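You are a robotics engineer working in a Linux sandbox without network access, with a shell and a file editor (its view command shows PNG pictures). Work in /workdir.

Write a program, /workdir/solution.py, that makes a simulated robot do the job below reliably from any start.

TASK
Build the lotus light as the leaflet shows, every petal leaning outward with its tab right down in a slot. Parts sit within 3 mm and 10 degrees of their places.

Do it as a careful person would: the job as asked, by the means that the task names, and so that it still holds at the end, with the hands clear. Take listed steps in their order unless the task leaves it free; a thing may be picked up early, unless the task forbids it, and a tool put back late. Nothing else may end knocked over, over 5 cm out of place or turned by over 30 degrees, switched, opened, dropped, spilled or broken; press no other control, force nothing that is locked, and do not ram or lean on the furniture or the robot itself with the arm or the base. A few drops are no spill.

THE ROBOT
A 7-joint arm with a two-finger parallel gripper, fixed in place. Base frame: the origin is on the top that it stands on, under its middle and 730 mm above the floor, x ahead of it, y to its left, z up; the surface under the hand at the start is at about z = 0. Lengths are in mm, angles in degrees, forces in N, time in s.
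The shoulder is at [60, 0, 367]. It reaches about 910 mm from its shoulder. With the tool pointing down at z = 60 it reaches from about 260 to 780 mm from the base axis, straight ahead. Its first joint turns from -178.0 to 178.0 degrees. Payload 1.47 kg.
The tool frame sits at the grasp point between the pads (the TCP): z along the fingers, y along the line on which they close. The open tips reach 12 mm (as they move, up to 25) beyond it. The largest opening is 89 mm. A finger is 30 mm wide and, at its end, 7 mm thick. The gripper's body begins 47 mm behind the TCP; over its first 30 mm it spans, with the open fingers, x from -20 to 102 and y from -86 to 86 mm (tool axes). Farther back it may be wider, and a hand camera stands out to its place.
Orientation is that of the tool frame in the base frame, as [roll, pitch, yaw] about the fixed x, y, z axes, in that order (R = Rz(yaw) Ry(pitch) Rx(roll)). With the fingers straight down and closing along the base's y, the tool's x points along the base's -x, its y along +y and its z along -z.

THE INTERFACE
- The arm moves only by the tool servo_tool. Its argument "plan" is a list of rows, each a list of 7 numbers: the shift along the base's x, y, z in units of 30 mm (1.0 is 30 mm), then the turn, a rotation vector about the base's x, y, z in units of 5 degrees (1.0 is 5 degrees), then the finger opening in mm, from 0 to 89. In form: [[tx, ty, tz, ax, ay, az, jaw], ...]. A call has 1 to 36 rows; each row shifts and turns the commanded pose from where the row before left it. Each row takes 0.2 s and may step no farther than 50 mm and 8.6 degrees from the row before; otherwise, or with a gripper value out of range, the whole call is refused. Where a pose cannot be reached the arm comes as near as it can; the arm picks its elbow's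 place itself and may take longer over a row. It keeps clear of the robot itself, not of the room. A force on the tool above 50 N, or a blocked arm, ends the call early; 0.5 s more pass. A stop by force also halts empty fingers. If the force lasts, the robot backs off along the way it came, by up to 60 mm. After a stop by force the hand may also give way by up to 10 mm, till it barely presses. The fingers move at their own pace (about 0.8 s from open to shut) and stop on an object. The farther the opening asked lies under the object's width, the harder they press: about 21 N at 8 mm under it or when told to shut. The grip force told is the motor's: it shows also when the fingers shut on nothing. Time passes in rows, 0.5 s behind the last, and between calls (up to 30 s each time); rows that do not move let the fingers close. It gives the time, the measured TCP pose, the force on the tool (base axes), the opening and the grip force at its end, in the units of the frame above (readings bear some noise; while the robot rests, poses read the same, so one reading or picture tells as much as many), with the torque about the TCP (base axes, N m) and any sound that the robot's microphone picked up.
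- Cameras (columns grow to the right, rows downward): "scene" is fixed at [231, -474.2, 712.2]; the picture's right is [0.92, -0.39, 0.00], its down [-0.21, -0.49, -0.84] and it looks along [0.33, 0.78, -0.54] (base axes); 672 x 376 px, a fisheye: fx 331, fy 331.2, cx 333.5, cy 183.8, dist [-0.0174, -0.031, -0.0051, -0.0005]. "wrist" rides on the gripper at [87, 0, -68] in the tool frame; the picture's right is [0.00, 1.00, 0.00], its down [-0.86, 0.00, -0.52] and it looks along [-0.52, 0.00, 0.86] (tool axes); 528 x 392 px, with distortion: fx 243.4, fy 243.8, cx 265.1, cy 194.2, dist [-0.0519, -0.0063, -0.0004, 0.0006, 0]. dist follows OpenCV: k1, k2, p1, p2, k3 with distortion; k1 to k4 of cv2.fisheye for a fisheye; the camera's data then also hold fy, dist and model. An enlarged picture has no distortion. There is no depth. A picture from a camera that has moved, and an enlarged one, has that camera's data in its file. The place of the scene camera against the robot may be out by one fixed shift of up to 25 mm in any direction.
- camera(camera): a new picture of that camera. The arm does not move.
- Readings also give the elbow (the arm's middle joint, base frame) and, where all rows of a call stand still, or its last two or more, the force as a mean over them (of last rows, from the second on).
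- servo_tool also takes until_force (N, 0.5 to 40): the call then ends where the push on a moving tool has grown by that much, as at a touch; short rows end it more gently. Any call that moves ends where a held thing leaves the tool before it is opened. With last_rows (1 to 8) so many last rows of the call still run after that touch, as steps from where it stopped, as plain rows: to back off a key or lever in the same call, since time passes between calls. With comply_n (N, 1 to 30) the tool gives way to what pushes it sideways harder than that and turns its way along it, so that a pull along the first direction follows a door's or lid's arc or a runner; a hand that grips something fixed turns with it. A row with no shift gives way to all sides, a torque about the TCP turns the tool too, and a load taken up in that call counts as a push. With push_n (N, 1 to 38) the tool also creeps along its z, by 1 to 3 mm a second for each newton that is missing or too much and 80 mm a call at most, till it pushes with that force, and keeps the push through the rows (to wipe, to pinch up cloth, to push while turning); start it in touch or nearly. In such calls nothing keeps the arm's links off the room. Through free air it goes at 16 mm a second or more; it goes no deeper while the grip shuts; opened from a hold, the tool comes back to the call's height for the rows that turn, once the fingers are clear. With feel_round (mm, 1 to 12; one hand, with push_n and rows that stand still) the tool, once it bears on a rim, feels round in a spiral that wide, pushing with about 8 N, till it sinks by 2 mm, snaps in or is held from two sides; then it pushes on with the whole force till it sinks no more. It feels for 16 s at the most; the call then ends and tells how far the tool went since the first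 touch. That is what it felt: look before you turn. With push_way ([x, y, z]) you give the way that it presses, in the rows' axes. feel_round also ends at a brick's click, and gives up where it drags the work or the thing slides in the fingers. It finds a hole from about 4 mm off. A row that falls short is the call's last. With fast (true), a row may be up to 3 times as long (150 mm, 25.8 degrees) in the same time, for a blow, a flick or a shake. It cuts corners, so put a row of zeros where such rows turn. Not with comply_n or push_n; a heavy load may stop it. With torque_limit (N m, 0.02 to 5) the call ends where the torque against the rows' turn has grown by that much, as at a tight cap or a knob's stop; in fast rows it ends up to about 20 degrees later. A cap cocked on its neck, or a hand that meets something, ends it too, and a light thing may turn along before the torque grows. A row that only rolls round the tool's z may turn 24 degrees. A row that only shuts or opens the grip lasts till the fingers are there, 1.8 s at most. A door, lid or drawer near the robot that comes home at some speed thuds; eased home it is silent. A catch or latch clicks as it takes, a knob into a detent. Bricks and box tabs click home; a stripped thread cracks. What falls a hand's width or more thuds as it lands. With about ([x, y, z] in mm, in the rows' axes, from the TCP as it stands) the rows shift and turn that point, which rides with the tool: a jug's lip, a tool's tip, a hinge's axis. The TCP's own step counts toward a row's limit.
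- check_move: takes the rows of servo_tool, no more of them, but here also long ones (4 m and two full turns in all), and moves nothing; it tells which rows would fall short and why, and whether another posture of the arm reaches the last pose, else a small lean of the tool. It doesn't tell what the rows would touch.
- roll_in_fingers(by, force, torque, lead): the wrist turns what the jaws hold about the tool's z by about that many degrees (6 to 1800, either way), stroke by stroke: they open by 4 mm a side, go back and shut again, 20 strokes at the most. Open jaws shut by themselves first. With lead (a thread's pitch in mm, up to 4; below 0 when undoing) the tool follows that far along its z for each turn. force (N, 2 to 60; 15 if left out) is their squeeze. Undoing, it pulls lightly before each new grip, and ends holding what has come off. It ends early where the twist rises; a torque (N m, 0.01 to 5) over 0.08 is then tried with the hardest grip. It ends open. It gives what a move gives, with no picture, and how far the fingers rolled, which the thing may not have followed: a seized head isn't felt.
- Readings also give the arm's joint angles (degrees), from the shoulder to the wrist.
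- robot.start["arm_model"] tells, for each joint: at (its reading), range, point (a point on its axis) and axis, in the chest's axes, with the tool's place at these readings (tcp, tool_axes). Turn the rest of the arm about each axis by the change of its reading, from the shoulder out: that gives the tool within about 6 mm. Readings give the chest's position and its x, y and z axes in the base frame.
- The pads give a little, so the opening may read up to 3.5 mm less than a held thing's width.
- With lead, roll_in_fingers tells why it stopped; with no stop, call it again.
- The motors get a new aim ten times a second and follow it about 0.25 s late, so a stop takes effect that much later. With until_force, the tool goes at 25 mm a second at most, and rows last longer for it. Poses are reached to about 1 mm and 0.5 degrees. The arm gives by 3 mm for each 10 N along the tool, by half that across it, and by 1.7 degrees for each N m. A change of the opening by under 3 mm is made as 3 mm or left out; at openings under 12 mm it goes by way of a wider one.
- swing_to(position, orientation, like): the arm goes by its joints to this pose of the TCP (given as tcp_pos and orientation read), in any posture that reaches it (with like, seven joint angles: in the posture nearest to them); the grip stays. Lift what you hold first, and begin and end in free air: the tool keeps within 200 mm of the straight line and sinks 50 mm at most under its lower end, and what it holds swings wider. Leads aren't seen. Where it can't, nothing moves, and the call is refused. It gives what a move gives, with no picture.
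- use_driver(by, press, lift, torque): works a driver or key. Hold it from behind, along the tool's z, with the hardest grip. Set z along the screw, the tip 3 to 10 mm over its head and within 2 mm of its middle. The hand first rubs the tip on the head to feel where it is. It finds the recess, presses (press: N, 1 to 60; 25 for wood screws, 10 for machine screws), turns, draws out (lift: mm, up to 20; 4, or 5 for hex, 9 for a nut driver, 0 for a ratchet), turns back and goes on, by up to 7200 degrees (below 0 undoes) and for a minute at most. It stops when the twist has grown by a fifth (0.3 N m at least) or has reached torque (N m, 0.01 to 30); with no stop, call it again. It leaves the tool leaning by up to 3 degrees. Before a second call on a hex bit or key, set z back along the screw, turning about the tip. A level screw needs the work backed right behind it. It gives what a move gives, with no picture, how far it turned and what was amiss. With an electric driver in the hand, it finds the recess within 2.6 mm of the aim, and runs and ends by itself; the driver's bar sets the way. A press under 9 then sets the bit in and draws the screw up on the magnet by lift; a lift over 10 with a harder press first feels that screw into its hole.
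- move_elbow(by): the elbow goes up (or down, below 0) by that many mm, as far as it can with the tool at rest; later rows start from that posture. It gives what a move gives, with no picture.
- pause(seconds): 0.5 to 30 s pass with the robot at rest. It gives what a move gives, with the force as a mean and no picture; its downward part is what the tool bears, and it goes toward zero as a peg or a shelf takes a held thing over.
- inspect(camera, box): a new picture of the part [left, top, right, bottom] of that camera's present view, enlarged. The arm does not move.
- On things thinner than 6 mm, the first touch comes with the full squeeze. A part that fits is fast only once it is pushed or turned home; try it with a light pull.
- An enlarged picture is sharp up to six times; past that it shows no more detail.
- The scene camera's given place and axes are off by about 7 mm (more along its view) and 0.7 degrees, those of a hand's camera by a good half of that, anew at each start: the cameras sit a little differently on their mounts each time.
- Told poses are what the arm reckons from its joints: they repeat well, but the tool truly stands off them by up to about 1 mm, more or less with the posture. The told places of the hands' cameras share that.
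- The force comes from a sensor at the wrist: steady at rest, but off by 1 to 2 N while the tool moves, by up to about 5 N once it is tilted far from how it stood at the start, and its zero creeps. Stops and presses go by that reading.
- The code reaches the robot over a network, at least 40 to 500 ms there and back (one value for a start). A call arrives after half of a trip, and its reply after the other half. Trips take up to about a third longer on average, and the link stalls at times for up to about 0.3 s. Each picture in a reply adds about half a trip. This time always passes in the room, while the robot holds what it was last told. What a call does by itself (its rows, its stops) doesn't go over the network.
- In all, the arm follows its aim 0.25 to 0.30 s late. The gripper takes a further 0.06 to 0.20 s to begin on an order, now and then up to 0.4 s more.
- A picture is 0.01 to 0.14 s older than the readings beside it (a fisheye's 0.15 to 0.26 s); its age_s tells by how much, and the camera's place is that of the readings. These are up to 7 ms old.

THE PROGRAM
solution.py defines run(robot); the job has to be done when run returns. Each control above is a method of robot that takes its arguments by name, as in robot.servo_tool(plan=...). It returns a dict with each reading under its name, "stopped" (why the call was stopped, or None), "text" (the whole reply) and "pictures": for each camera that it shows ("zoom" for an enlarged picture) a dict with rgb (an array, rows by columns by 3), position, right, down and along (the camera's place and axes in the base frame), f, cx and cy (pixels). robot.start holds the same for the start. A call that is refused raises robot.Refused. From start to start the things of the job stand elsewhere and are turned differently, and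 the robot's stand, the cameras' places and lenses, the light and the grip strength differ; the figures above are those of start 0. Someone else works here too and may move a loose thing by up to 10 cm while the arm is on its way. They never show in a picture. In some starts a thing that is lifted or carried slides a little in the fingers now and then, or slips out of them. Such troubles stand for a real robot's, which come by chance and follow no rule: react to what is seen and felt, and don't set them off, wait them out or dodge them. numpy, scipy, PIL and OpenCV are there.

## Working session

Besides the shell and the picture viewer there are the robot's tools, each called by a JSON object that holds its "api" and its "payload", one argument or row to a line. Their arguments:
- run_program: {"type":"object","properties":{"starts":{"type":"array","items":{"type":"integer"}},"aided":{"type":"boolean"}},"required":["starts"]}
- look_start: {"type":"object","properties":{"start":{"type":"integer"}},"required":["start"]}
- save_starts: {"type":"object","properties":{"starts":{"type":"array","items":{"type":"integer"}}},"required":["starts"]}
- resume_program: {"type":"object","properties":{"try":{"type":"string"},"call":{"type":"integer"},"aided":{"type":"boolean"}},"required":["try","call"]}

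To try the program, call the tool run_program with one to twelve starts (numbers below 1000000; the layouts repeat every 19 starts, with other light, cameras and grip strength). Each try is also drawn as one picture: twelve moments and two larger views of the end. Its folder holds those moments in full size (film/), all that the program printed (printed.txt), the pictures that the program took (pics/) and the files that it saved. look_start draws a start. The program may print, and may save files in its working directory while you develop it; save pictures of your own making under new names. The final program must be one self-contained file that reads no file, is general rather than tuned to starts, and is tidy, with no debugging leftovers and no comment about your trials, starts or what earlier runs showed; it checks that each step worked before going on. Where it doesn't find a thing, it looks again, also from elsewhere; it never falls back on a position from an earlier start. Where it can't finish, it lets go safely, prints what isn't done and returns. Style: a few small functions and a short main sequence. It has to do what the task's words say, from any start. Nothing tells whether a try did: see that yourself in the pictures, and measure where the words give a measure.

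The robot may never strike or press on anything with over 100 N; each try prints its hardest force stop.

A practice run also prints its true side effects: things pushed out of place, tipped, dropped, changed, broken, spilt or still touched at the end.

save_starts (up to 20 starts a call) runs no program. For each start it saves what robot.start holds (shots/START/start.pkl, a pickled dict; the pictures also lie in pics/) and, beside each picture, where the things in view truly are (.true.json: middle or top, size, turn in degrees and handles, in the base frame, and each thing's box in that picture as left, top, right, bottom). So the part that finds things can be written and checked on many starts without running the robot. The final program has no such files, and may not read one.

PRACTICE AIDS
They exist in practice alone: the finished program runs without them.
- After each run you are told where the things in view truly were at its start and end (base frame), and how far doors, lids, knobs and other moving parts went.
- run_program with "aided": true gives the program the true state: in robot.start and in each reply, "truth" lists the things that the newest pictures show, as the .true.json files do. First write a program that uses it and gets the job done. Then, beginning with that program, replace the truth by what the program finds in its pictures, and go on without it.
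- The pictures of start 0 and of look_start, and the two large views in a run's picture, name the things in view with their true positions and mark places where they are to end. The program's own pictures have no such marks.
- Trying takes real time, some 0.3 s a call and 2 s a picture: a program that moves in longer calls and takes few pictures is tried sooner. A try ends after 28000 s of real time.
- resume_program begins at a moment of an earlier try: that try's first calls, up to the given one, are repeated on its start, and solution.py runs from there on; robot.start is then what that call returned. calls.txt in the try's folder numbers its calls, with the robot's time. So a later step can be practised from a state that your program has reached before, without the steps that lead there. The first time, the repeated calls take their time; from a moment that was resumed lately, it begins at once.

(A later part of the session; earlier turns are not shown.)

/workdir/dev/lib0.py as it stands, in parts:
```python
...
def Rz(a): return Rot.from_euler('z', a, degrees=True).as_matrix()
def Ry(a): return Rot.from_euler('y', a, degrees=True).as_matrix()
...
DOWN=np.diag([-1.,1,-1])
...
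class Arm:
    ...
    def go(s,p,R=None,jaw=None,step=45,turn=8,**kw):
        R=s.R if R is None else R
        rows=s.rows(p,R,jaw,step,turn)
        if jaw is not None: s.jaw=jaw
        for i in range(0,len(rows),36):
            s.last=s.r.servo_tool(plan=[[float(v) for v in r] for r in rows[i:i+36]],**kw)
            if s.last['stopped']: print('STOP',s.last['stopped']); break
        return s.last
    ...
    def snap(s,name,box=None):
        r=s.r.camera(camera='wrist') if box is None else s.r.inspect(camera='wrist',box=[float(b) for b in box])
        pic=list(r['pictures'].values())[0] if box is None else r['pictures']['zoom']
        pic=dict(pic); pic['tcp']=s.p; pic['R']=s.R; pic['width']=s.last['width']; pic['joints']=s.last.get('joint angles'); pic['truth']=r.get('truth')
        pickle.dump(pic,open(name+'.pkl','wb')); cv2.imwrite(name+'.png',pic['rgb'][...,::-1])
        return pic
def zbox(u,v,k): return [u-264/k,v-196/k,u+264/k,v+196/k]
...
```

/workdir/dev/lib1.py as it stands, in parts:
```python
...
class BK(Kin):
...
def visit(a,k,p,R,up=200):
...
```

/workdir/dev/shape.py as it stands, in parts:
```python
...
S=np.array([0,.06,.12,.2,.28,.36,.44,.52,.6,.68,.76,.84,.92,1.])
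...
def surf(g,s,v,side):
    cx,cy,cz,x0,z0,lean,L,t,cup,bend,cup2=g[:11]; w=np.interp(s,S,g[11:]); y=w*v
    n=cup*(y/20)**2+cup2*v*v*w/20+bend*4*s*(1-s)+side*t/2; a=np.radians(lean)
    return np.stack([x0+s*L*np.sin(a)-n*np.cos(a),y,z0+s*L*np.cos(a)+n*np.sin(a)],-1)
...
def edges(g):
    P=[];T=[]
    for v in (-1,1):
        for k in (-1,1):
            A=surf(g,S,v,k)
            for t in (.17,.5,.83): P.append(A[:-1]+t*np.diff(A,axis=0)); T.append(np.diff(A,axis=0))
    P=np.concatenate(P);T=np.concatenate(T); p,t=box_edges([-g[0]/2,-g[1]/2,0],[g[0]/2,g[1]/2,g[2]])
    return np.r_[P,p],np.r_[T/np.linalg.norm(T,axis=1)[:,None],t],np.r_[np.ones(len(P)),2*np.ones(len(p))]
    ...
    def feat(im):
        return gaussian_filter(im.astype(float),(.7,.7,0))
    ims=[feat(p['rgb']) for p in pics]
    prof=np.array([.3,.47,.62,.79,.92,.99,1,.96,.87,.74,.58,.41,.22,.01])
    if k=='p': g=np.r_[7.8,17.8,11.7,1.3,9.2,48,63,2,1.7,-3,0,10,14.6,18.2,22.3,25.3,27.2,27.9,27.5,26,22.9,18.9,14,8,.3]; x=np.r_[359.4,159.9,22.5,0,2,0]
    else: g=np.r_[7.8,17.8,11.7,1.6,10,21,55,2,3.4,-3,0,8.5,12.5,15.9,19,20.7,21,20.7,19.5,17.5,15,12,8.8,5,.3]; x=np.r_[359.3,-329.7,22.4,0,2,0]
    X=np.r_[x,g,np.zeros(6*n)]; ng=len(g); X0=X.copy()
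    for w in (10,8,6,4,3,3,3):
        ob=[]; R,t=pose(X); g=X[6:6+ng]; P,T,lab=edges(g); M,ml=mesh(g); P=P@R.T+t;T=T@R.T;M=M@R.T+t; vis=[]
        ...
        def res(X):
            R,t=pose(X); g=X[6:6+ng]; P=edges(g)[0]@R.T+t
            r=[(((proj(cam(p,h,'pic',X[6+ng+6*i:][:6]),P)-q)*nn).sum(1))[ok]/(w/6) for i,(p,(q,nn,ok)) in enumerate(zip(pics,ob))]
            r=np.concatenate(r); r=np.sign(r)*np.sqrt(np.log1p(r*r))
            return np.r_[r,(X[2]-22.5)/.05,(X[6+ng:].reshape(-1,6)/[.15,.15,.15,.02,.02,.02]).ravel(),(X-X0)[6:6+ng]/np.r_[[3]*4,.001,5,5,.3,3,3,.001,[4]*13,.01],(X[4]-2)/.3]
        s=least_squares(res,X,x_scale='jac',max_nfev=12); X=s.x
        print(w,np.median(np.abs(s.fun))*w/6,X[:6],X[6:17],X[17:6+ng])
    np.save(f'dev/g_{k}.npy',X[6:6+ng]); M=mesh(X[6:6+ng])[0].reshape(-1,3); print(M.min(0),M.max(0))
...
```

View /tmp/fit_w.png

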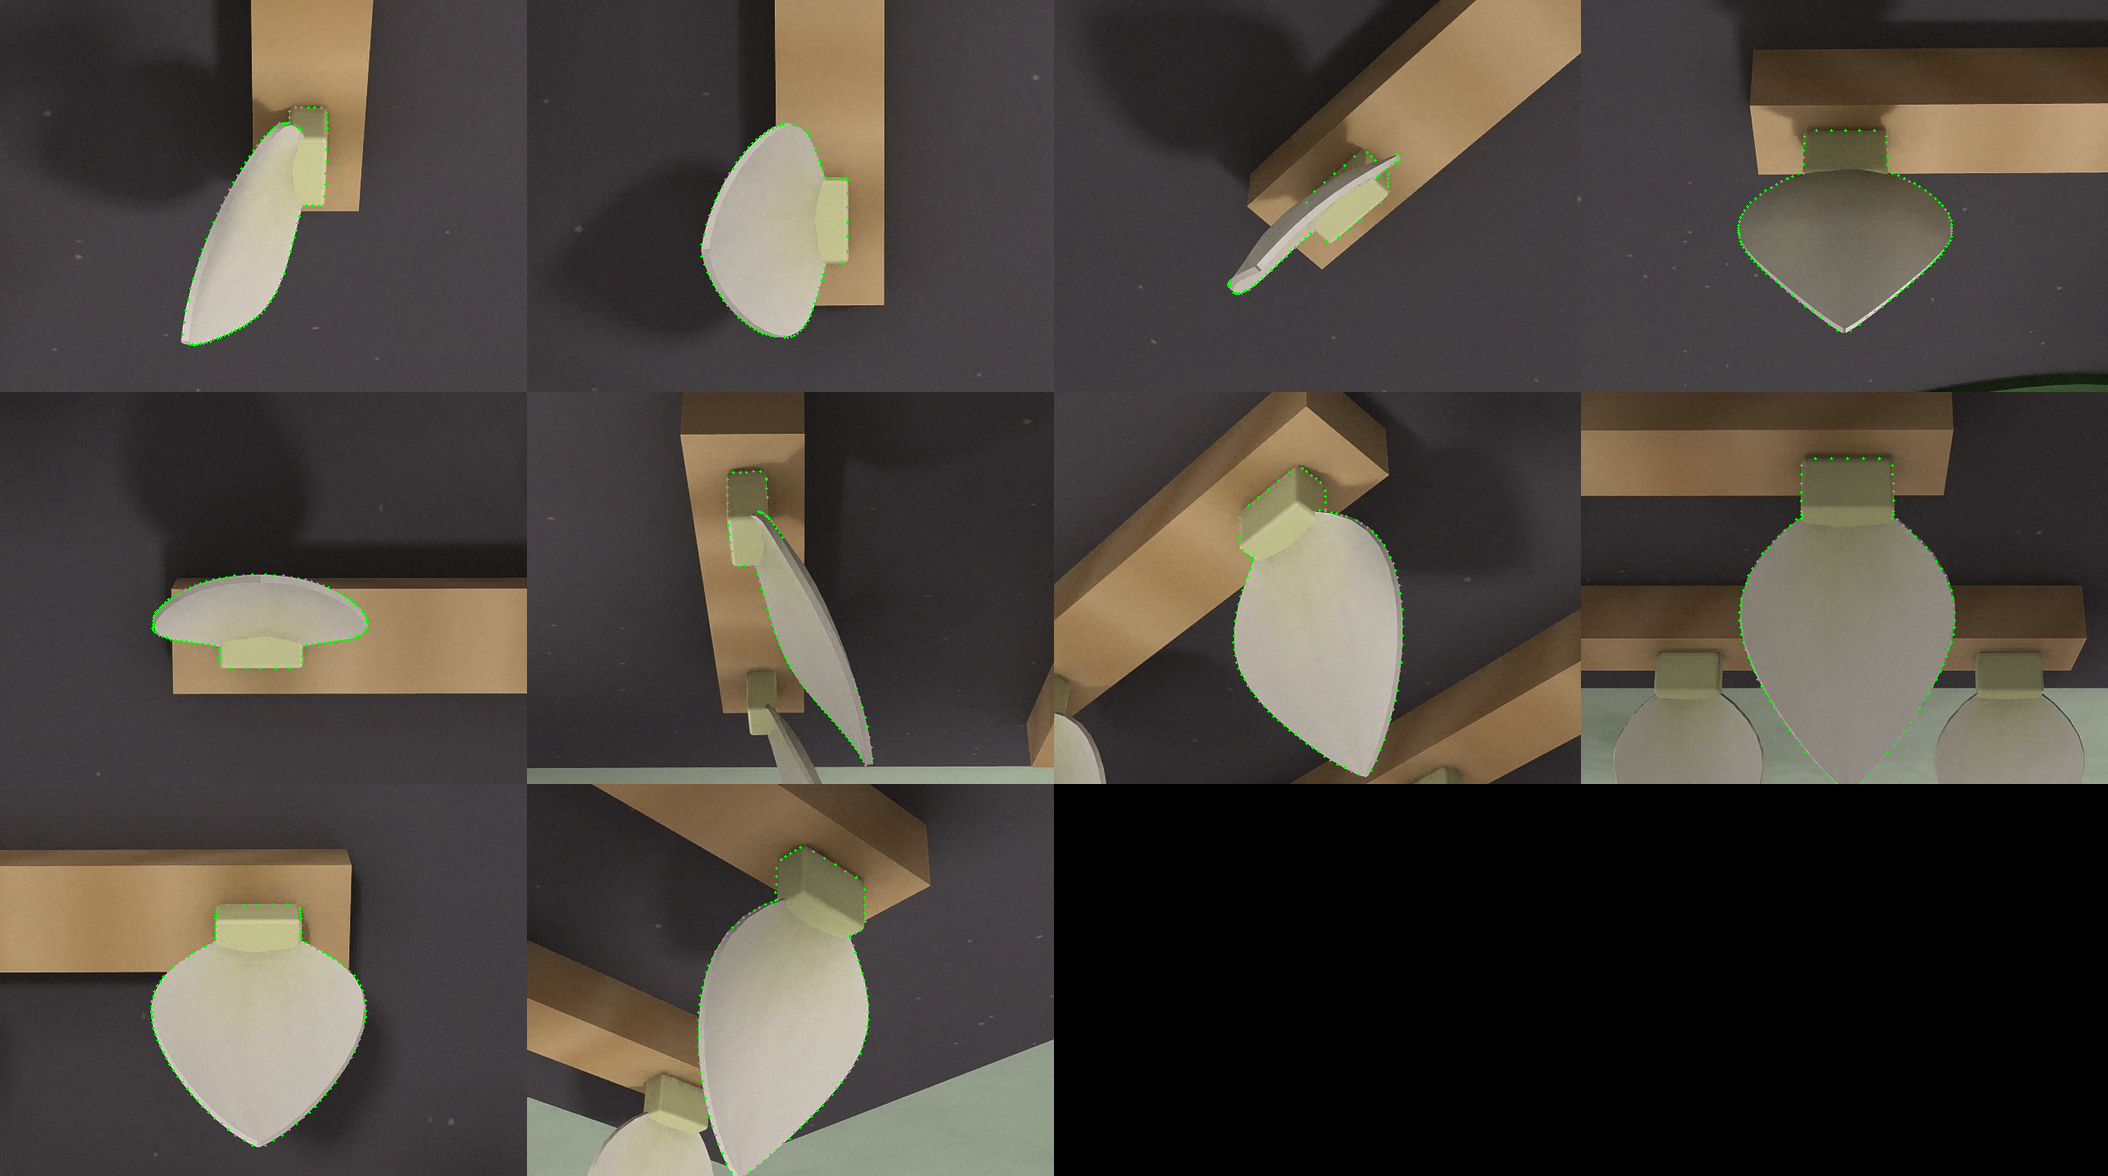

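```bash
cd /workdir; python3 - <<'E'
s=open('dev/shape.py').read()
s=s.replace("w=np.interp(s,S,g[11:]); y=w*v","w=np.interp(s,S,g[11:25]); y=w*v")
s=s.replace("n=cup*(y/20)**2+cup2*v*v*w/20+bend*4*s*(1-s)+side*t/2","n=np.interp(s,S,g[25:])-(cup*(w/20)**2+cup2*w/20)*(1-v*v)+side*t/2")
s=s.replace("    P=np.concatenate(P);T=np.concatenate(T); p,t","""    A=surf(g,*np.meshgrid(S[1:-1],np.linspace(-1,1,7),indexing='ij'),-1); P.append(((A[:,1:]+A[:,:-1])/2).reshape(-1,3)); T.append(np.diff(A,axis=1).reshape(-1,3))
    A=A[:,1:-1]; P.append(((A[1:]+A[:-1])/2).reshape(-1,3)); T.append(np.diff(A,axis=0).reshape(-1,3))
    P=np.concatenate(P);T=np.concatenate(T); p,t""")
s=s.replace("g=np.r_[7.8,17.8,11.7,1.3,9.2,48,63,2,1.7,-3,0,10,14.6,18.2,22.3,25.3,27.2,27.9,27.5,26,22.9,18.9,14,8,.3]","g=np.r_[7.8,17.8,11.2,1.3,9.6,48,63,1.4,2.6,0,0,10,14.6,18.2,22.3,25.3,27.2,27.9,27.5,26,22.9,18.9,14,8,.3,np.zeros(14)]")
s=s.replace("g=np.r_[7.8,17.8,11.7,1.6,10,21,55,2,3.4,-3,0,8.5,12.5,15.9,19,20.7,21,20.7,19.5,17.5,15,12,8.8,5,.3]","g=np.r_[7.8,17.8,11.2,1.6,10,21,54.3,1.4,3.7,0,0,8.5,12.5,15.9,19,20.7,21,20.7,19.5,17.5,15,12,8.8,5,.3,np.zeros(14)]")
s=s.replace("np.r_[[3]*4,.001,5,5,.3,3,3,.001,[4]*13,.01]","np.r_[[3]*3,.001,.001,.001,5,.3,3,.001,.001,[4]*13,.01,[4]*14],np.diff(X[31:45],2)/.1")
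s=s.replace("print(w,np.median(np.abs(s.fun))*w/6,X[:6],X[6:17],X[17:6+ng])","print(w,np.median(np.abs(s.fun))*w/6,X[:6],X[6:17],X[17:31],X[31:45])")
open('dev/shape.py','w').write(s)
E
python3 dev/shape.py p | tail -3 & python3 dev/shape.py w > /tmp/w.txt; wait; tail -3 /tmp/w.txt; python3 -c "
import cv2;a=cv2.imread('/tmp/fit_p.png');cv2.imwrite('/tmp/a.png',a[:784,1054:])"
```

```text
3 0.2588523628720798 [359.404 159.956  22.558  -0.093   1.715  -0.04 ] [ 7.374 17.899 11.167  1.3    9.6   48.    62.803  0.875  1.263  0.    -0.   ] [ 9.345 13.521 17.408 21.582 24.842 27.233 28.141 27.887 26.324 23.606 19.753 14.912  8.941  0.3  ] [ 0.204 -0.42  -0.966 -1.381 -1.757 -2.107 -2.452 -2.871 -3.314 -3.685 -3.817 -3.456 -2.461 -1.191]
3 0.2604019884408331 [359.404 159.956  22.558  -0.093   1.707  -0.039] [ 7.372 17.905 11.165  1.3    9.6   48.    62.832  0.879  1.257  0.    -0.   ] [ 9.342 13.519 17.407 21.586 24.847 27.236 28.14  27.882 26.316 23.594 19.734 14.879  8.91   0.3  ] [ 0.204 -0.42  -0.968 -1.388 -1.763 -2.112 -2.456 -2.877 -3.321 -3.692 -3.823 -3.461 -2.453 -1.151]
[ -3.686 -28.14    0.   ] [49.058 28.14  51.114]
3 0.23591671343798656 [ 359.32  -329.915   22.554   -0.06     1.878   -0.066] [ 7.836 17.835 11.124  1.6   10.    21.    54.48   1.263  4.742  0.    -0.   ] [ 8.842 12.76  15.895 19.022 20.576 21.147 20.71  19.275 17.337 14.845 11.966  8.678  4.935  0.3  ] [ 0.412  0.383  0.526  0.734  0.841  0.715  0.308 -0.228 -0.753 -1.201 -1.469 -1.469 -1.101 -0.435]
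3 0.23567665147148467 [ 359.321 -329.911   22.554   -0.061    1.852   -0.065] [ 7.816 17.833 11.136  1.6   10.    21.    54.482  1.264  4.753  0.    -0.   ] [ 8.893 12.749 15.894 19.019 20.575 21.148 20.71  19.275 17.335 14.845 11.966  8.678  4.934  0.3  ] [ 0.384  0.374  0.517  0.721  0.826  0.699  0.29  -0.248 -0.778 -1.226 -1.495 -1.498 -1.131 -0.468]
[ -3.908 -21.148   0.   ] [22.153 21.148 60.923]
```

View /tmp/a.png

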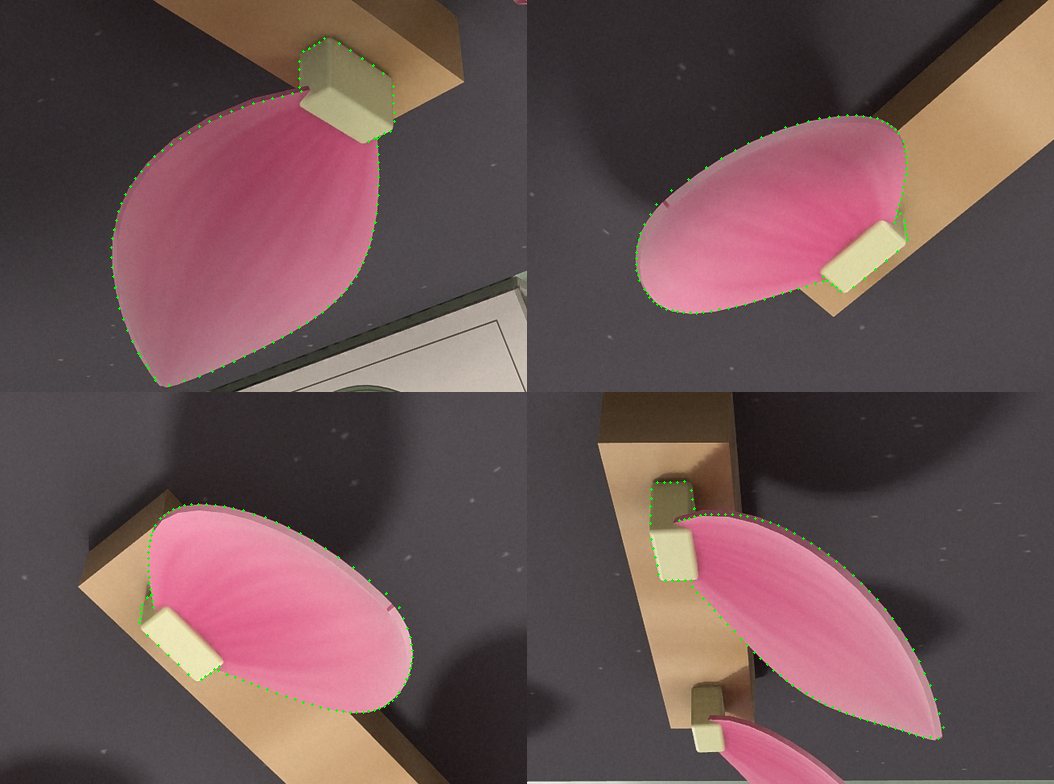

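```bash
cd /workdir; python3 - <<'E'
s=open('dev/shape.py').read()
s=s.replace("return gaussian_filter(im.astype(float),(.7,.7,0))","""f=gaussian_filter(im.astype(float),(.7,.7,0))
        if k=='p':
            r,g,b=f.transpose(2,0,1); pk=np.clip(np.minimum(r-g,2*(b-g)+40),0,42); return np.stack([pk*4,g*(1-pk/42),r*(1-pk/42)*.5],-1)
        return f""")
s=s.replace("for w in (10,8,6,4,3,3,3)","for w in (16,14,12,10,8,6,4,3,3,3)").replace("g=np.r_[7.8,17.8,11.2,1.3,9.6,48,63,1.4,2.6","g=np.r_[7.8,17.8,11.2,1.3,9.6,47.5,62.5,1.5,2.6").replace(",5,.3,3,.001",",5,.1,3,.001")
open('dev/shape.py','w').write(s)
E
python3 dev/shape.py p | tail -3 & python3 dev/shape.py w > /tmp/w.txt; wait; tail -2 /tmp/w.txt; python3 -c "
import cv2;a=cv2.imread('/tmp/fit_p.png');cv2.imwrite('/tmp/a.png',a[:784])"
```

```text
3 0.278808307278829 [359.49  159.801  22.545   0.028   1.782  -0.001] [ 7.676 17.861 11.264  1.3    9.6   47.5   62.684  1.284  2.594  0.    -0.   ] [10.081 14.341 18.13  22.19  25.244 27.316 28.211 27.94  26.351 23.557 19.649 14.74   8.807  0.3  ] [-0.316 -0.92  -1.433 -1.791 -2.005 -2.214 -2.521 -2.94  -3.396 -3.808 -3.981 -3.636 -2.572 -1.09 ]
3 0.2777856443902941 [359.491 159.8    22.545   0.028   1.781  -0.001] [ 7.677 17.86  11.263  1.3    9.6   47.5   62.684  1.284  2.593 -0.    -0.   ] [10.082 14.342 18.131 22.19  25.244 27.316 28.211 27.939 26.351 23.556 19.648 14.739  8.806  0.3  ] [-0.318 -0.92  -1.433 -1.792 -2.006 -2.215 -2.521 -2.941 -3.397 -3.808 -3.981 -3.637 -2.572 -1.089]
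[ -3.838 -28.211   0.   ] [48.685 28.211 51.619]
3 0.23180064882875914 [ 359.322 -329.91    22.555   -0.057    1.862   -0.067] [ 7.829 17.836 11.129  1.6   10.    21.    54.47   1.279  4.741 -0.    -0.   ] [ 8.908 12.751 15.893 19.017 20.57  21.145 20.708 19.27  17.33  14.84  11.961  8.674  4.932  0.3  ] [ 0.376  0.372  0.518  0.722  0.829  0.703  0.296 -0.24  -0.769 -1.216 -1.484 -1.485 -1.116 -0.451]
[ -3.915 -21.145   0.   ] [22.139 21.145 60.92 ]
```

View /tmp/a.png

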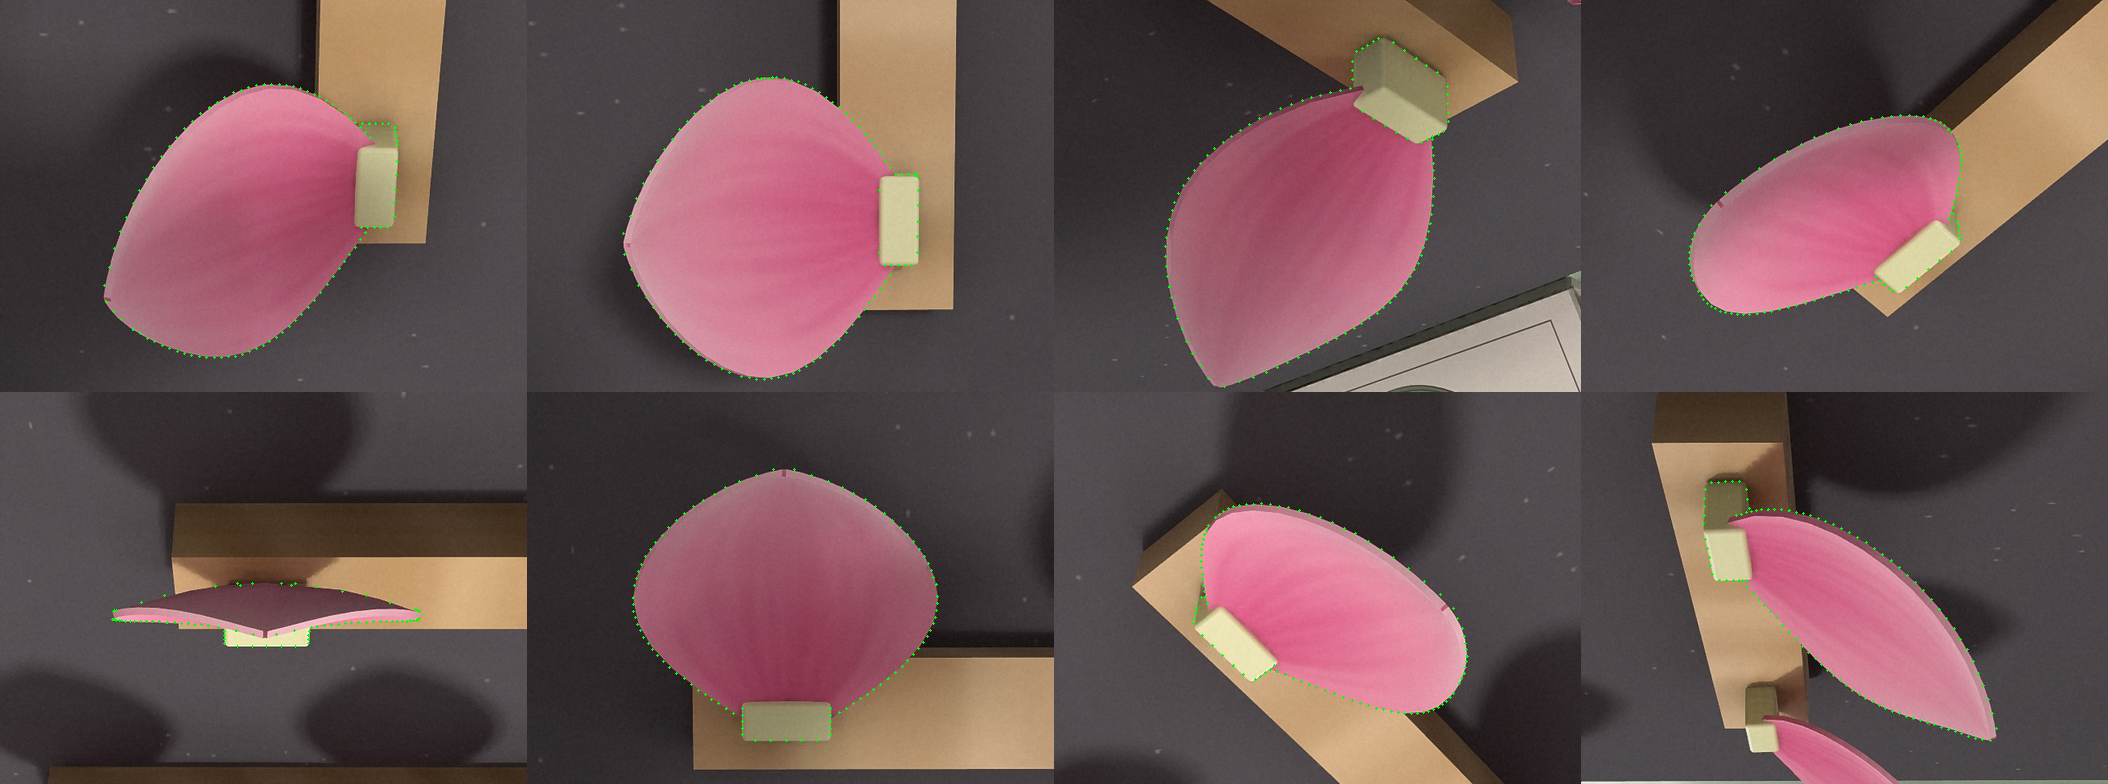

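```bash
cd /workdir; cat >> dev/lib1.py <<'E'
def tip(w): return 12+np.sqrt(55**2-(w/2-8.9)**2)-42.04
def fine(a,p,R,tol=.15):
    for i in range(4):
        if np.linalg.norm(a.p-p)<tol: break
        a.go(p,R)
    return (a.p-p).round(2)
def st(a,tag=''):
    l=a.last; print(tag,l['t'],a.p,l['orientation'],'F',l['force'],'T',l['ft_torque'],'w',l['width'],l['finger_force'],l['stopped'] or '',[x for x in l['text'].split('\n') if 'sound' in x or 'heard' in x or 'felt' in x])
def jaw(a,w):
    a.jaw=w; a.last=a.r.servo_tool(plan=[[0,0,0,0,0,0,float(w)]]*1); 
def step(a,d,n=1,still=0,**kw):
    a.last=a.r.servo_tool(plan=[[*[float(v)/30/n for v in d],0,0,0,float(a.jaw)]]*n+[[0,0,0,0,0,0,float(a.jaw)]]*still,**kw)
E
cat dev/lib0.py dev/lib1.py > solution.py; cat >> solution.py <<'E'
def run(robot):
    a=Arm(robot); k=BK(robot.start); off=np.array([-.6,-.3,0])
    R=Rz(-30)@DOWN
    jaw(a,55); visit(a,k,[440,-120,120],R); a.go([440,-120,6+9+tip(38)],R); st(a,'at light'); jaw(a,28); st(a,'grip'); a.go(a.p+[0,0,60]); st(a,'lift')
    c=np.array([289.3,-99.7,0])+off
    a.go(c+[0,0,80],R); fine(a,c+[0,0,28+9+tip(38)],R); a.snap('tl',zbox(265,230,2))
    for d in (.1,.1,.1,.2,.2,-.1,-.1,-.1,-.2,-.2): step(a,[d,0,0]); st(a,f'x{d}')
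    step(a,[0,0,-20],40-4,until_force=3); st(a,'down'); a.last=robot.pause(seconds=1); st(a,'p')
    jaw(a,55); a.go(a.p+[0,0,80]); a.snap('tl2',zbox(265,120,2))
    # pink petal, blade edges
    o=np.array([359.45,159.85,22.5])+off; g=np.array([0,-22.7,26.5]); R=Rz(90)@DOWN
    for nm,o,g,w,R,slot,ang in (('p',o,g,56,Rz(90)@DOWN,53,-108),('w',np.array([359.3,-329.9,22.5])+off,np.array([0,-9,29]),42,Rz(-90)@DOWN,33,-72)):
        p=o+g+[0,0,tip(w)-8]; jaw(a,w+12); visit(a,k,p+[0,0,60],R); a.go(p,R); print(fine(a,p,R)); a.snap(nm+'pre',zbox(265,230,2))
        jaw(a,w-10); st(a,'grip'); a.snap(nm+'grip',zbox(265,230,2)); step(a,[0,0,20],10); st(a,'out'); a.go(a.p+[0,0,70]);a.snap(nm+'up',zbox(265,230,2))
        Rs=Rz(ang+90)@R@(Ry(0)); s=c+Rz(ang)@[slot,0,0]+[0,0,26.5]; t=s+Rz(ang+90)@(p-o)
        a.go(t+[0,0,90],Rs); a.go(t+[0,0,17],Rs); print(fine(a,t+[0,0,16],Rs)); a.snap(nm+'over',zbox(265,200,2)); a.snap(nm+'overz',zbox(265,170,5))
        for i in range(8):
            step(a,[0,0,-.5],1,2); st(a,'in')
        a.snap(nm+'touch',zbox(265,200,2))
        step(a,[0,0,-13],26,until_force=3); st(a,'down'); a.snap(nm+'in',zbox(265,200,2))
        jaw(a,w+8); a.go(a.p+[0,0,60]); a.snap(nm+'end',zbox(265,150,2))
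E
```

```text
(no output)
```

{"api": "run_program", "payload": {
  "starts": [9]
}}

```text
start 9: the program ran to its end; ended at 155 s after 101 calls; force stops 0; side effects: none; picture: runs/008_start9/film.png
truly, at the start (base frame, mm): electric tea light middle [440.0, -120.0, 25.0], turned -164.0 degrees; pink lotus petal middle [224.0, 247.0, 40.0], turned -90.0 degrees; pink lotus petal middle [314.0, 247.0, 40.0], turned -90.0 degrees; pink lotus petal middle [404.0, 247.0, 40.0], turned -90.0 degrees; pink lotus petal middle [269.0, 137.0, 40.0], turned -90.0 degrees; pink lotus petal middle [359.0, 137.0, 40.0], turned -90.0 degrees; white lotus petal middle [224.0, -440.0, 45.0], turned -90.0 degrees; white lotus petal middle [314.0, -440.0, 45.0], turned -90.0 degrees; white lotus petal middle [404.0, -440.0, 45.0], turned -90.0 degrees; white lotus petal middle [269.0, -340.0, 45.0], turned -90.0 degrees; white lotus petal middle [359.0, -340.0, 45.0], turned -90.0 degrees; lotus base middle [289.0, -100.0, 16.0], turned -90.0 degrees; lotus project board middle [324.0, -100.0, 11.0], turned -90.0 degrees; lotus leaflet middle [589.0, -100.0, 133.0], turned -90.0 degrees
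truly, at the end (base frame, mm): electric tea light middle [290.0, -99.0, 37.0], turned -164.0 degrees; pink lotus petal middle [224.0, 247.0, 40.0], turned -90.0 degrees; pink lotus petal middle [314.0, 247.0, 40.0], turned -90.0 degrees; pink lotus petal middle [404.0, 247.0, 40.0], turned -90.0 degrees; pink lotus petal middle [269.0, 137.0, 40.0], turned -90.0 degrees; pink lotus petal middle [267.0, -171.0, 44.0], turned -108.0 degrees; white lotus petal middle [314.0, -440.0, 45.0], turned -90.0 degrees; white lotus petal middle [404.0, -440.0, 45.0], turned -90.0 degrees; white lotus petal middle [303.0, -140.0, 49.0], turned -72.0 degrees; lotus base middle [290.0, -99.0, 16.0], turned -90.0 degrees; lotus project board middle [324.0, -100.0, 11.0], turned -90.0 degrees; lotus leaflet middle [589.0, -100.0, 133.0], turned -90.0 degrees
1 -172.3   80.9] [-179.7, -0.2, -108.0] F [0.3, 0.1, -0.4] T [-0.02, 0.05, 0.01] w 55.5 27.6  []
in 82.6 [ 265.1 -172.3   80.9] [-179.7, -0.2, -108.0] F [0.3, 0.0, -0.4] T [-0.01, 0.05, 0.0] w 55.5 28.4  []
in 84.1 [ 265.2 -172.    79.9] [-179.7, -0.2, -108.0] F [0.5, 0.2, -0.4] T [-0.03, 0.08, -0.01] w 55.5 27.8  []
in 85.6 [ 265.1 -172.    79.9] [-179.7, -0.2, -108.0] F [0.5, 0.0, -0.5] T [0.0, 0.09, 0.0] w 55.5 28.3  []
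in 87.3 [ 265.1 -172.    79.9] [-179.7, -0.2, -108.0] F [0.4, 0.0, -0.5] T [0.0, 0.06, -0.01] w 55.5 28.5  []
in 88.8 [ 265.1 -172.2   78.7] [-179.7, -0.2, -108.0] F [-0.1, -0.3, -0.1] T [-0.01, 0.03, 0.0] w 55.5 27.4  []
down 95.4 [ 265.7 -172.    67.3] [-179.7, -0.2, -108.0] F [0.0, -0.8, 0.6] T [0.01, 0.04, 0.0] w 55.5 27.4 stopped in row 26: the force on the tool changed by as much as was asked; the commanded pose now lies on the row's line, as far along as the tool got []
swing 108.1 [-4.830e+01  7.500e+00 -4.000e-01  1.308e+02  1.000e-01  4.180e+01
 -1.387e+02] [ 3.5  0.  -3.5  0.   1.  -0.1 -0.8] [-0.1 -0.1  0. ]
  down [  3.6   9.8  -3.3   1.6   1.6 -11.3  -0.9] [0.3 0.1 0.4] []
[0.2  0.1  0.59]
grip 117.6 [ 359.4 -340.4   68.3] [-179.8, -0.1, 90.0] F [0.0, -0.3, 0.9] T [0.05, 0.06, -0.01] w 34.0 3.8  []
out 121.2 [ 359.2 -339.4   87.7] [-179.8, -0.1, 90.0] F [0.2, -0.2, -0.3] T [0.03, 0.04, -0.01] w 34.0 3.7  []
[-0.48 -0.16 -0.11]
in 133.8 [ 301.9 -140.1   86.4] [180.0, 0.0, 108.4] F [0.6, -0.2, -0.5] T [0.02, 0.1, -0.01] w 34.0 4.3  []
in 135.3 [ 301.9 -140.1   86.4] [180.0, 0.0, 108.4] F [0.5, -0.1, -0.2] T [0.01, 0.08, -0.01] w 34.0 4.1  []
in 136.8 [ 301.8 -139.9   85.4] [180.0, 0.0, 108.4] F [0.5, 0.0, -0.7] T [0.0, 0.07, 0.0] w 34.0 3.8  []
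in 138.3 [ 301.8 -139.8   85.4] [180.0, 0.0, 108.4] F [0.7, -0.1, -0.3] T [0.01, 0.1, 0.0] w 34.0 3.8  []
in 139.8 [ 301.9 -139.9   84.3] [180.0, 0.0, 108.4] F [0.2, 0.1, -0.1] T [-0.01, 0.05, 0.0] w 34.0 4.6  []
in 141.4 [ 301.9 -139.9   84.3] [180.0, 0.0, 108.4] F [0.4, -0.1, -0.3] T [0.02, 0.07, 0.0] w 34.0 3.9  []
in 142.9 [ 301.7 -140.    83.4] [180.0, 0.0, 108.4] F [0.0, -0.4, -0.5] T [0.06, 0.02, -0.01] w 34.0 3.9  []
in 144.4 [ 301.6 -139.9   83.4] [180.0, 0.0, 108.4] F [0.3, -0.2, -0.7] T [0.04, 0.05, -0.01] w 34.0 3.6  []
down 150.9 [ 301.9 -140.2   71.9] [180.0, 0.0, 108.4] F [0.2, -0.5, -0.2] T [0.04, 0.02, 0.0] w 34.0 3.9 stopped in row 25: the force on the tool changed by as much as was asked; the commanded pose now lies on the row's line, as far along as the tool got []
```

```bash
cd /workdir; ls; ls dev runs runs/008_start9; cat dev/lib0.py; cat dev/lib1.py
```

```text
dev
pics
runs
shots
solution.py
start0
tools_truth.py
dev:
ba.py
cam.py
g_p.npy
g_w.npy
h9.npy
lib0.py
lib1.py
lying.txt
mont.py
mont2.py
shape.py

runs:
002_start1
003_start9
004_start1
005_start1
005_start2
005_start3
005_start4
006_start10
006_start11
006_start12
006_start13
006_start16
006_start17
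006_start18
006_start5
006_start7
006_start8
007_start9
008_start9

runs/008_start9:
calls.txt
film
film.png
pend.pkl
pend.png
pgrip.pkl
pgrip.png
pics
pin.pkl
pin.png
pover.pkl
pover.png
poverz.pkl
poverz.png
ppre.pkl
ppre.png
printed.txt
ptouch.pkl
ptouch.png
pup.pkl
pup.png
solution.py
tl.pkl
tl.png
tl2.pkl
tl2.png
wend.pkl
wend.png
wgrip.pkl
wgrip.png
win.pkl
win.png
wover.pkl
wover.png
woverz.pkl
woverz.png
wpre.pkl
wpre.png
wtouch.pkl
wtouch.png
wup.pkl
wup.png
import numpy as np, cv2, pickle, json
from scipy.spatial.transform import Rotation as Rot
def rot(rpy): return Rot.from_euler('xyz', rpy, degrees=True).as_matrix()
def Rz(a): return Rot.from_euler('z', a, degrees=True).as_matrix()
def Ry(a): return Rot.from_euler('y', a, degrees=True).as_matrix()
def Rx(a): return Rot.from_euler('x', a, degrees=True).as_matrix()
DOWN=np.diag([-1.,1,-1])
CAM=np.array([87.,0,-68]); CAL=np.array([-0.5178,0,0.8556])
class Arm:
    def __init__(s, robot):
        s.r=robot; s.last=robot.start; s.jaw=min(89,robot.start['width']); s.log=[]
    @property
    def p(s): return np.array(s.last['tcp_pos'],float)
    @property
    def R(s): return rot(s.last['orientation'])
    def rows(s,p,R,jaw=None,step=45,turn=8):
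        jaw=s.jaw if jaw is None else jaw
        d=np.array(p,float)-s.p; w=Rot.from_matrix(R@s.R.T).as_rotvec(degrees=True)
        n=int(max(1,np.ceil(np.linalg.norm(d)/step),np.ceil(np.linalg.norm(w)/turn)))
        return [[*(d/n/30),*(w/n/5),jaw] for _ in range(n)]
    def go(s,p,R=None,jaw=None,step=45,turn=8,**kw):
        R=s.R if R is None else R
        rows=s.rows(p,R,jaw,step,turn)
        if jaw is not None: s.jaw=jaw
        for i in range(0,len(rows),36):
            s.last=s.r.servo_tool(plan=[[float(v) for v in r] for r in rows[i:i+36]],**kw)
            if s.last['stopped']: print('STOP',s.last['stopped']); break
        return s.last
    def view(s,target,dist,R):
        return s.go(np.array(target,float)-R@(CAL*dist+CAM),R)
    def snap(s,name,box=None):
        r=s.r.camera(camera='wrist') if box is None else s.r.inspect(camera='wrist',box=[float(b) for b in box])
        pic=list(r['pictures'].values())[0] if box is None else r['pictures']['zoom']
        pic=dict(pic); pic['tcp']=s.p; pic['R']=s.R; pic['width']=s.last['width']; pic['joints']=s.last.get('joint angles'); pic['truth']=r.get('truth')
        pickle.dump(pic,open(name+'.pkl','wb')); cv2.imwrite(name+'.png',pic['rgb'][...,::-1])
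        return pic
def zbox(u,v,k): return [u-264/k,v-196/k,u+264/k,v+196/k]
class Kin:
    def __init__(s,start):
        m=start['arm_model']; c=np.array(start['chest position'])
        s.q0=np.array(m['at']); s.lim=np.array(m['range']); s.pt=np.array(m['point'])+c; s.ax=np.array(m['axis']); s.ax/=np.linalg.norm(s.ax,axis=1)[:,None]
        s.tcp=np.array(m['tcp'])+c; s.Rt=Rot.from_matrix(np.array(m['tool_axes']).T).as_matrix()
    def fk(s,q):
        R=np.eye(3); t=np.zeros(3); P=[];A=[]
        Rs=Rot.from_rotvec(s.ax*np.radians(q-s.q0)[:,None]).as_matrix()
        for i in range(7):
            P.append(R@s.pt[i]+t); A.append(R@s.ax[i])
            t=t+R@(s.pt[i]-Rs[i]@s.pt[i]); R=R@Rs[i]
        return R@s.tcp+t,R@s.Rt,np.array(P),np.array(A)
    def ik(s,p,R,q):
        q=np.array(q,float)
        for _ in range(60):
            p0,R0,P,A=s.fk(q)
            e=np.r_[(p-p0)/300,Rot.from_matrix(R@R0.T).as_rotvec()]
            if np.linalg.norm(e)<1e-3: return q
            J=np.vstack([np.cross(A,p0-P).T/300,A.T])
            d=J.T@np.linalg.solve(J@J.T+1e-3*np.eye(6),e); d*=min(1,0.5/np.abs(d).max())
            q=np.clip(q+np.degrees(d),s.lim[:,0]+3,s.lim[:,1]-3)
def swing(a,k,p,R):
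    p=np.array(p,float); az=np.degrees(np.arctan2(p[1],p[0]-60))
    for j7 in (0,120,-120):
        q=k.ik(p,R,[az,10,0,120,0,60,j7])
        if q is None: continue
        try:
            a.last=a.r.swing_to(position=[float(v) for v in p],orientation=[float(v) for v in Rot.from_matrix(R).as_euler('xyz',degrees=True)],like=[float(v) for v in q])
            if a.last['stopped']: print('STOP',a.last['stopped'])
            return True
        except a.r.Refused as e: print('refused',p,e); return False
    print('no ik',p); return False
def rodrigues(ax,ang):
    K=np.array([[0,-ax[2],ax[1]],[ax[2],0,-ax[0]],[-ax[1],ax[0],0]])
    return np.eye(3)+np.sin(ang)[:,None,None]*K+(1-np.cos(ang))[:,None,None]*(K@K)
class BK(Kin):
    def fkb(s,q):
        n=len(q); R=np.tile(np.eye(3),(n,1,1)); t=np.zeros((n,3)); P=[];A=[]
        for i in range(7):
            P.append(R@s.pt[i]+t); A.append(R@s.ax[i])
            R=R@rodrigues(s.ax[i],np.radians(q[:,i]-s.q0[i])); t=P[-1]-R@s.pt[i]
        return R@s.tcp+t,R@s.Rt,np.stack(P,1),np.stack(A,1)
    def ikb(s,p,R,q):
        for _ in range(40):
            p0,R0,P,A=s.fkb(q)
            e=np.c_[(p-p0)/300,Rot.from_matrix(R@R0.transpose(0,2,1)).as_rotvec()]
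            J=np.concatenate([np.cross(A,p0[:,None]-P)/300,A],2)
            d=(J@np.linalg.solve(J.transpose(0,2,1)@J+1e-3*np.eye(6),e[...,None]))[...,0]
            d*=np.minimum(1,0.6/(np.abs(d).max(1,keepdims=True)+1e-9))
            q=q+np.degrees(d); q[:,[4,6]]=(q[:,[4,6]]+180)%360-180; q[:,:4]=np.clip(q[:,:4],s.lim[:4,0]+5,s.lim[:4,1]-5)
        ok=(np.linalg.norm(e,axis=1)<2e-3)&(q>s.lim[:,0]+8).all(1)&(q<s.lim[:,1]-8).all(1)
        return q[ok]
    def best(s,p,R,qn):
        az=np.degrees(np.arctan2(p[1],p[0]-60))
        S=np.array([[az-0.7*j3,10,j3,120,j5,60,j7] for j3 in (-50,-25,0,25,50) for j5 in (-60,0,60) for j7 in (-120,0,120)],float)
        q=s.ikb(p,R,S)
        if not len(q): return None
        P=s.fkb(q)[2]; pole=np.linalg.norm(P[:,2:4,:2]-[-90,180],axis=2).min(1)
        c=np.abs(q[:,2])+0.3*np.abs(q[:,4])+0.1*np.abs(q-qn).sum(1)+10*np.maximum(0,160-pole)
        return q[np.argmin(c)]
def sw(a,p,R,q):
    a.last=a.r.swing_to(position=[float(v) for v in p],orientation=[float(v) for v in Rot.from_matrix(R).as_euler('xyz',degrees=True)],like=[float(v) for v in q])
    if a.last['stopped']: print('STOP',a.last['stopped'])
def visit(a,k,p,R,up=200):
    p=np.array(p,float); hi=np.array([p[0],p[1],max(p[2],up)])
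    if a.p[2]<up-5: a.go([*a.p[:2],up])
    q=k.best(hi,R,np.array(a.last['joint angles']))
    if q is None: print('no ik',p.round()); return False
    try: sw(a,hi,R,q)
    except a.r.Refused as e: print('refused',p.round(),e); return False
    print('swing',a.last['t'],q.round(1),(np.array(a.last['joint angles'])-q).round(1),(a.p-hi).round(1))
    if hi[2]>p[2]+1:
        r=a.go(p,R); print('  down',(np.array(a.last['joint angles'])-q).round(1),(a.p-p).round(1),[l for l in r['text'].split('\n') if 'reach' in l])
    return True
def tip(w): return 12+np.sqrt(55**2-(w/2-8.9)**2)-42.04
def fine(a,p,R,tol=.15):
    for i in range(4):
        if np.linalg.norm(a.p-p)<tol: break
        a.go(p,R)
    return (a.p-p).round(2)
def st(a,tag=''):
    l=a.last; print(tag,l['t'],a.p,l['orientation'],'F',l['force'],'T',l['ft_torque'],'w',l['width'],l['finger_force'],l['stopped'] or '',[x for x in l['text'].split('\n') if 'sound' in x or 'heard' in x or 'felt' in x])
def jaw(a,w):
    a.jaw=w; a.last=a.r.servo_tool(plan=[[0,0,0,0,0,0,float(w)]]*1); 
def step(a,d,n=1,still=0,**kw):
    a.last=a.r.servo_tool(plan=[[*[float(v)/30/n for v in d],0,0,0,float(a.jaw)]]*n+[[0,0,0,0,0,0,float(a.jaw)]]*still,**kw)
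```

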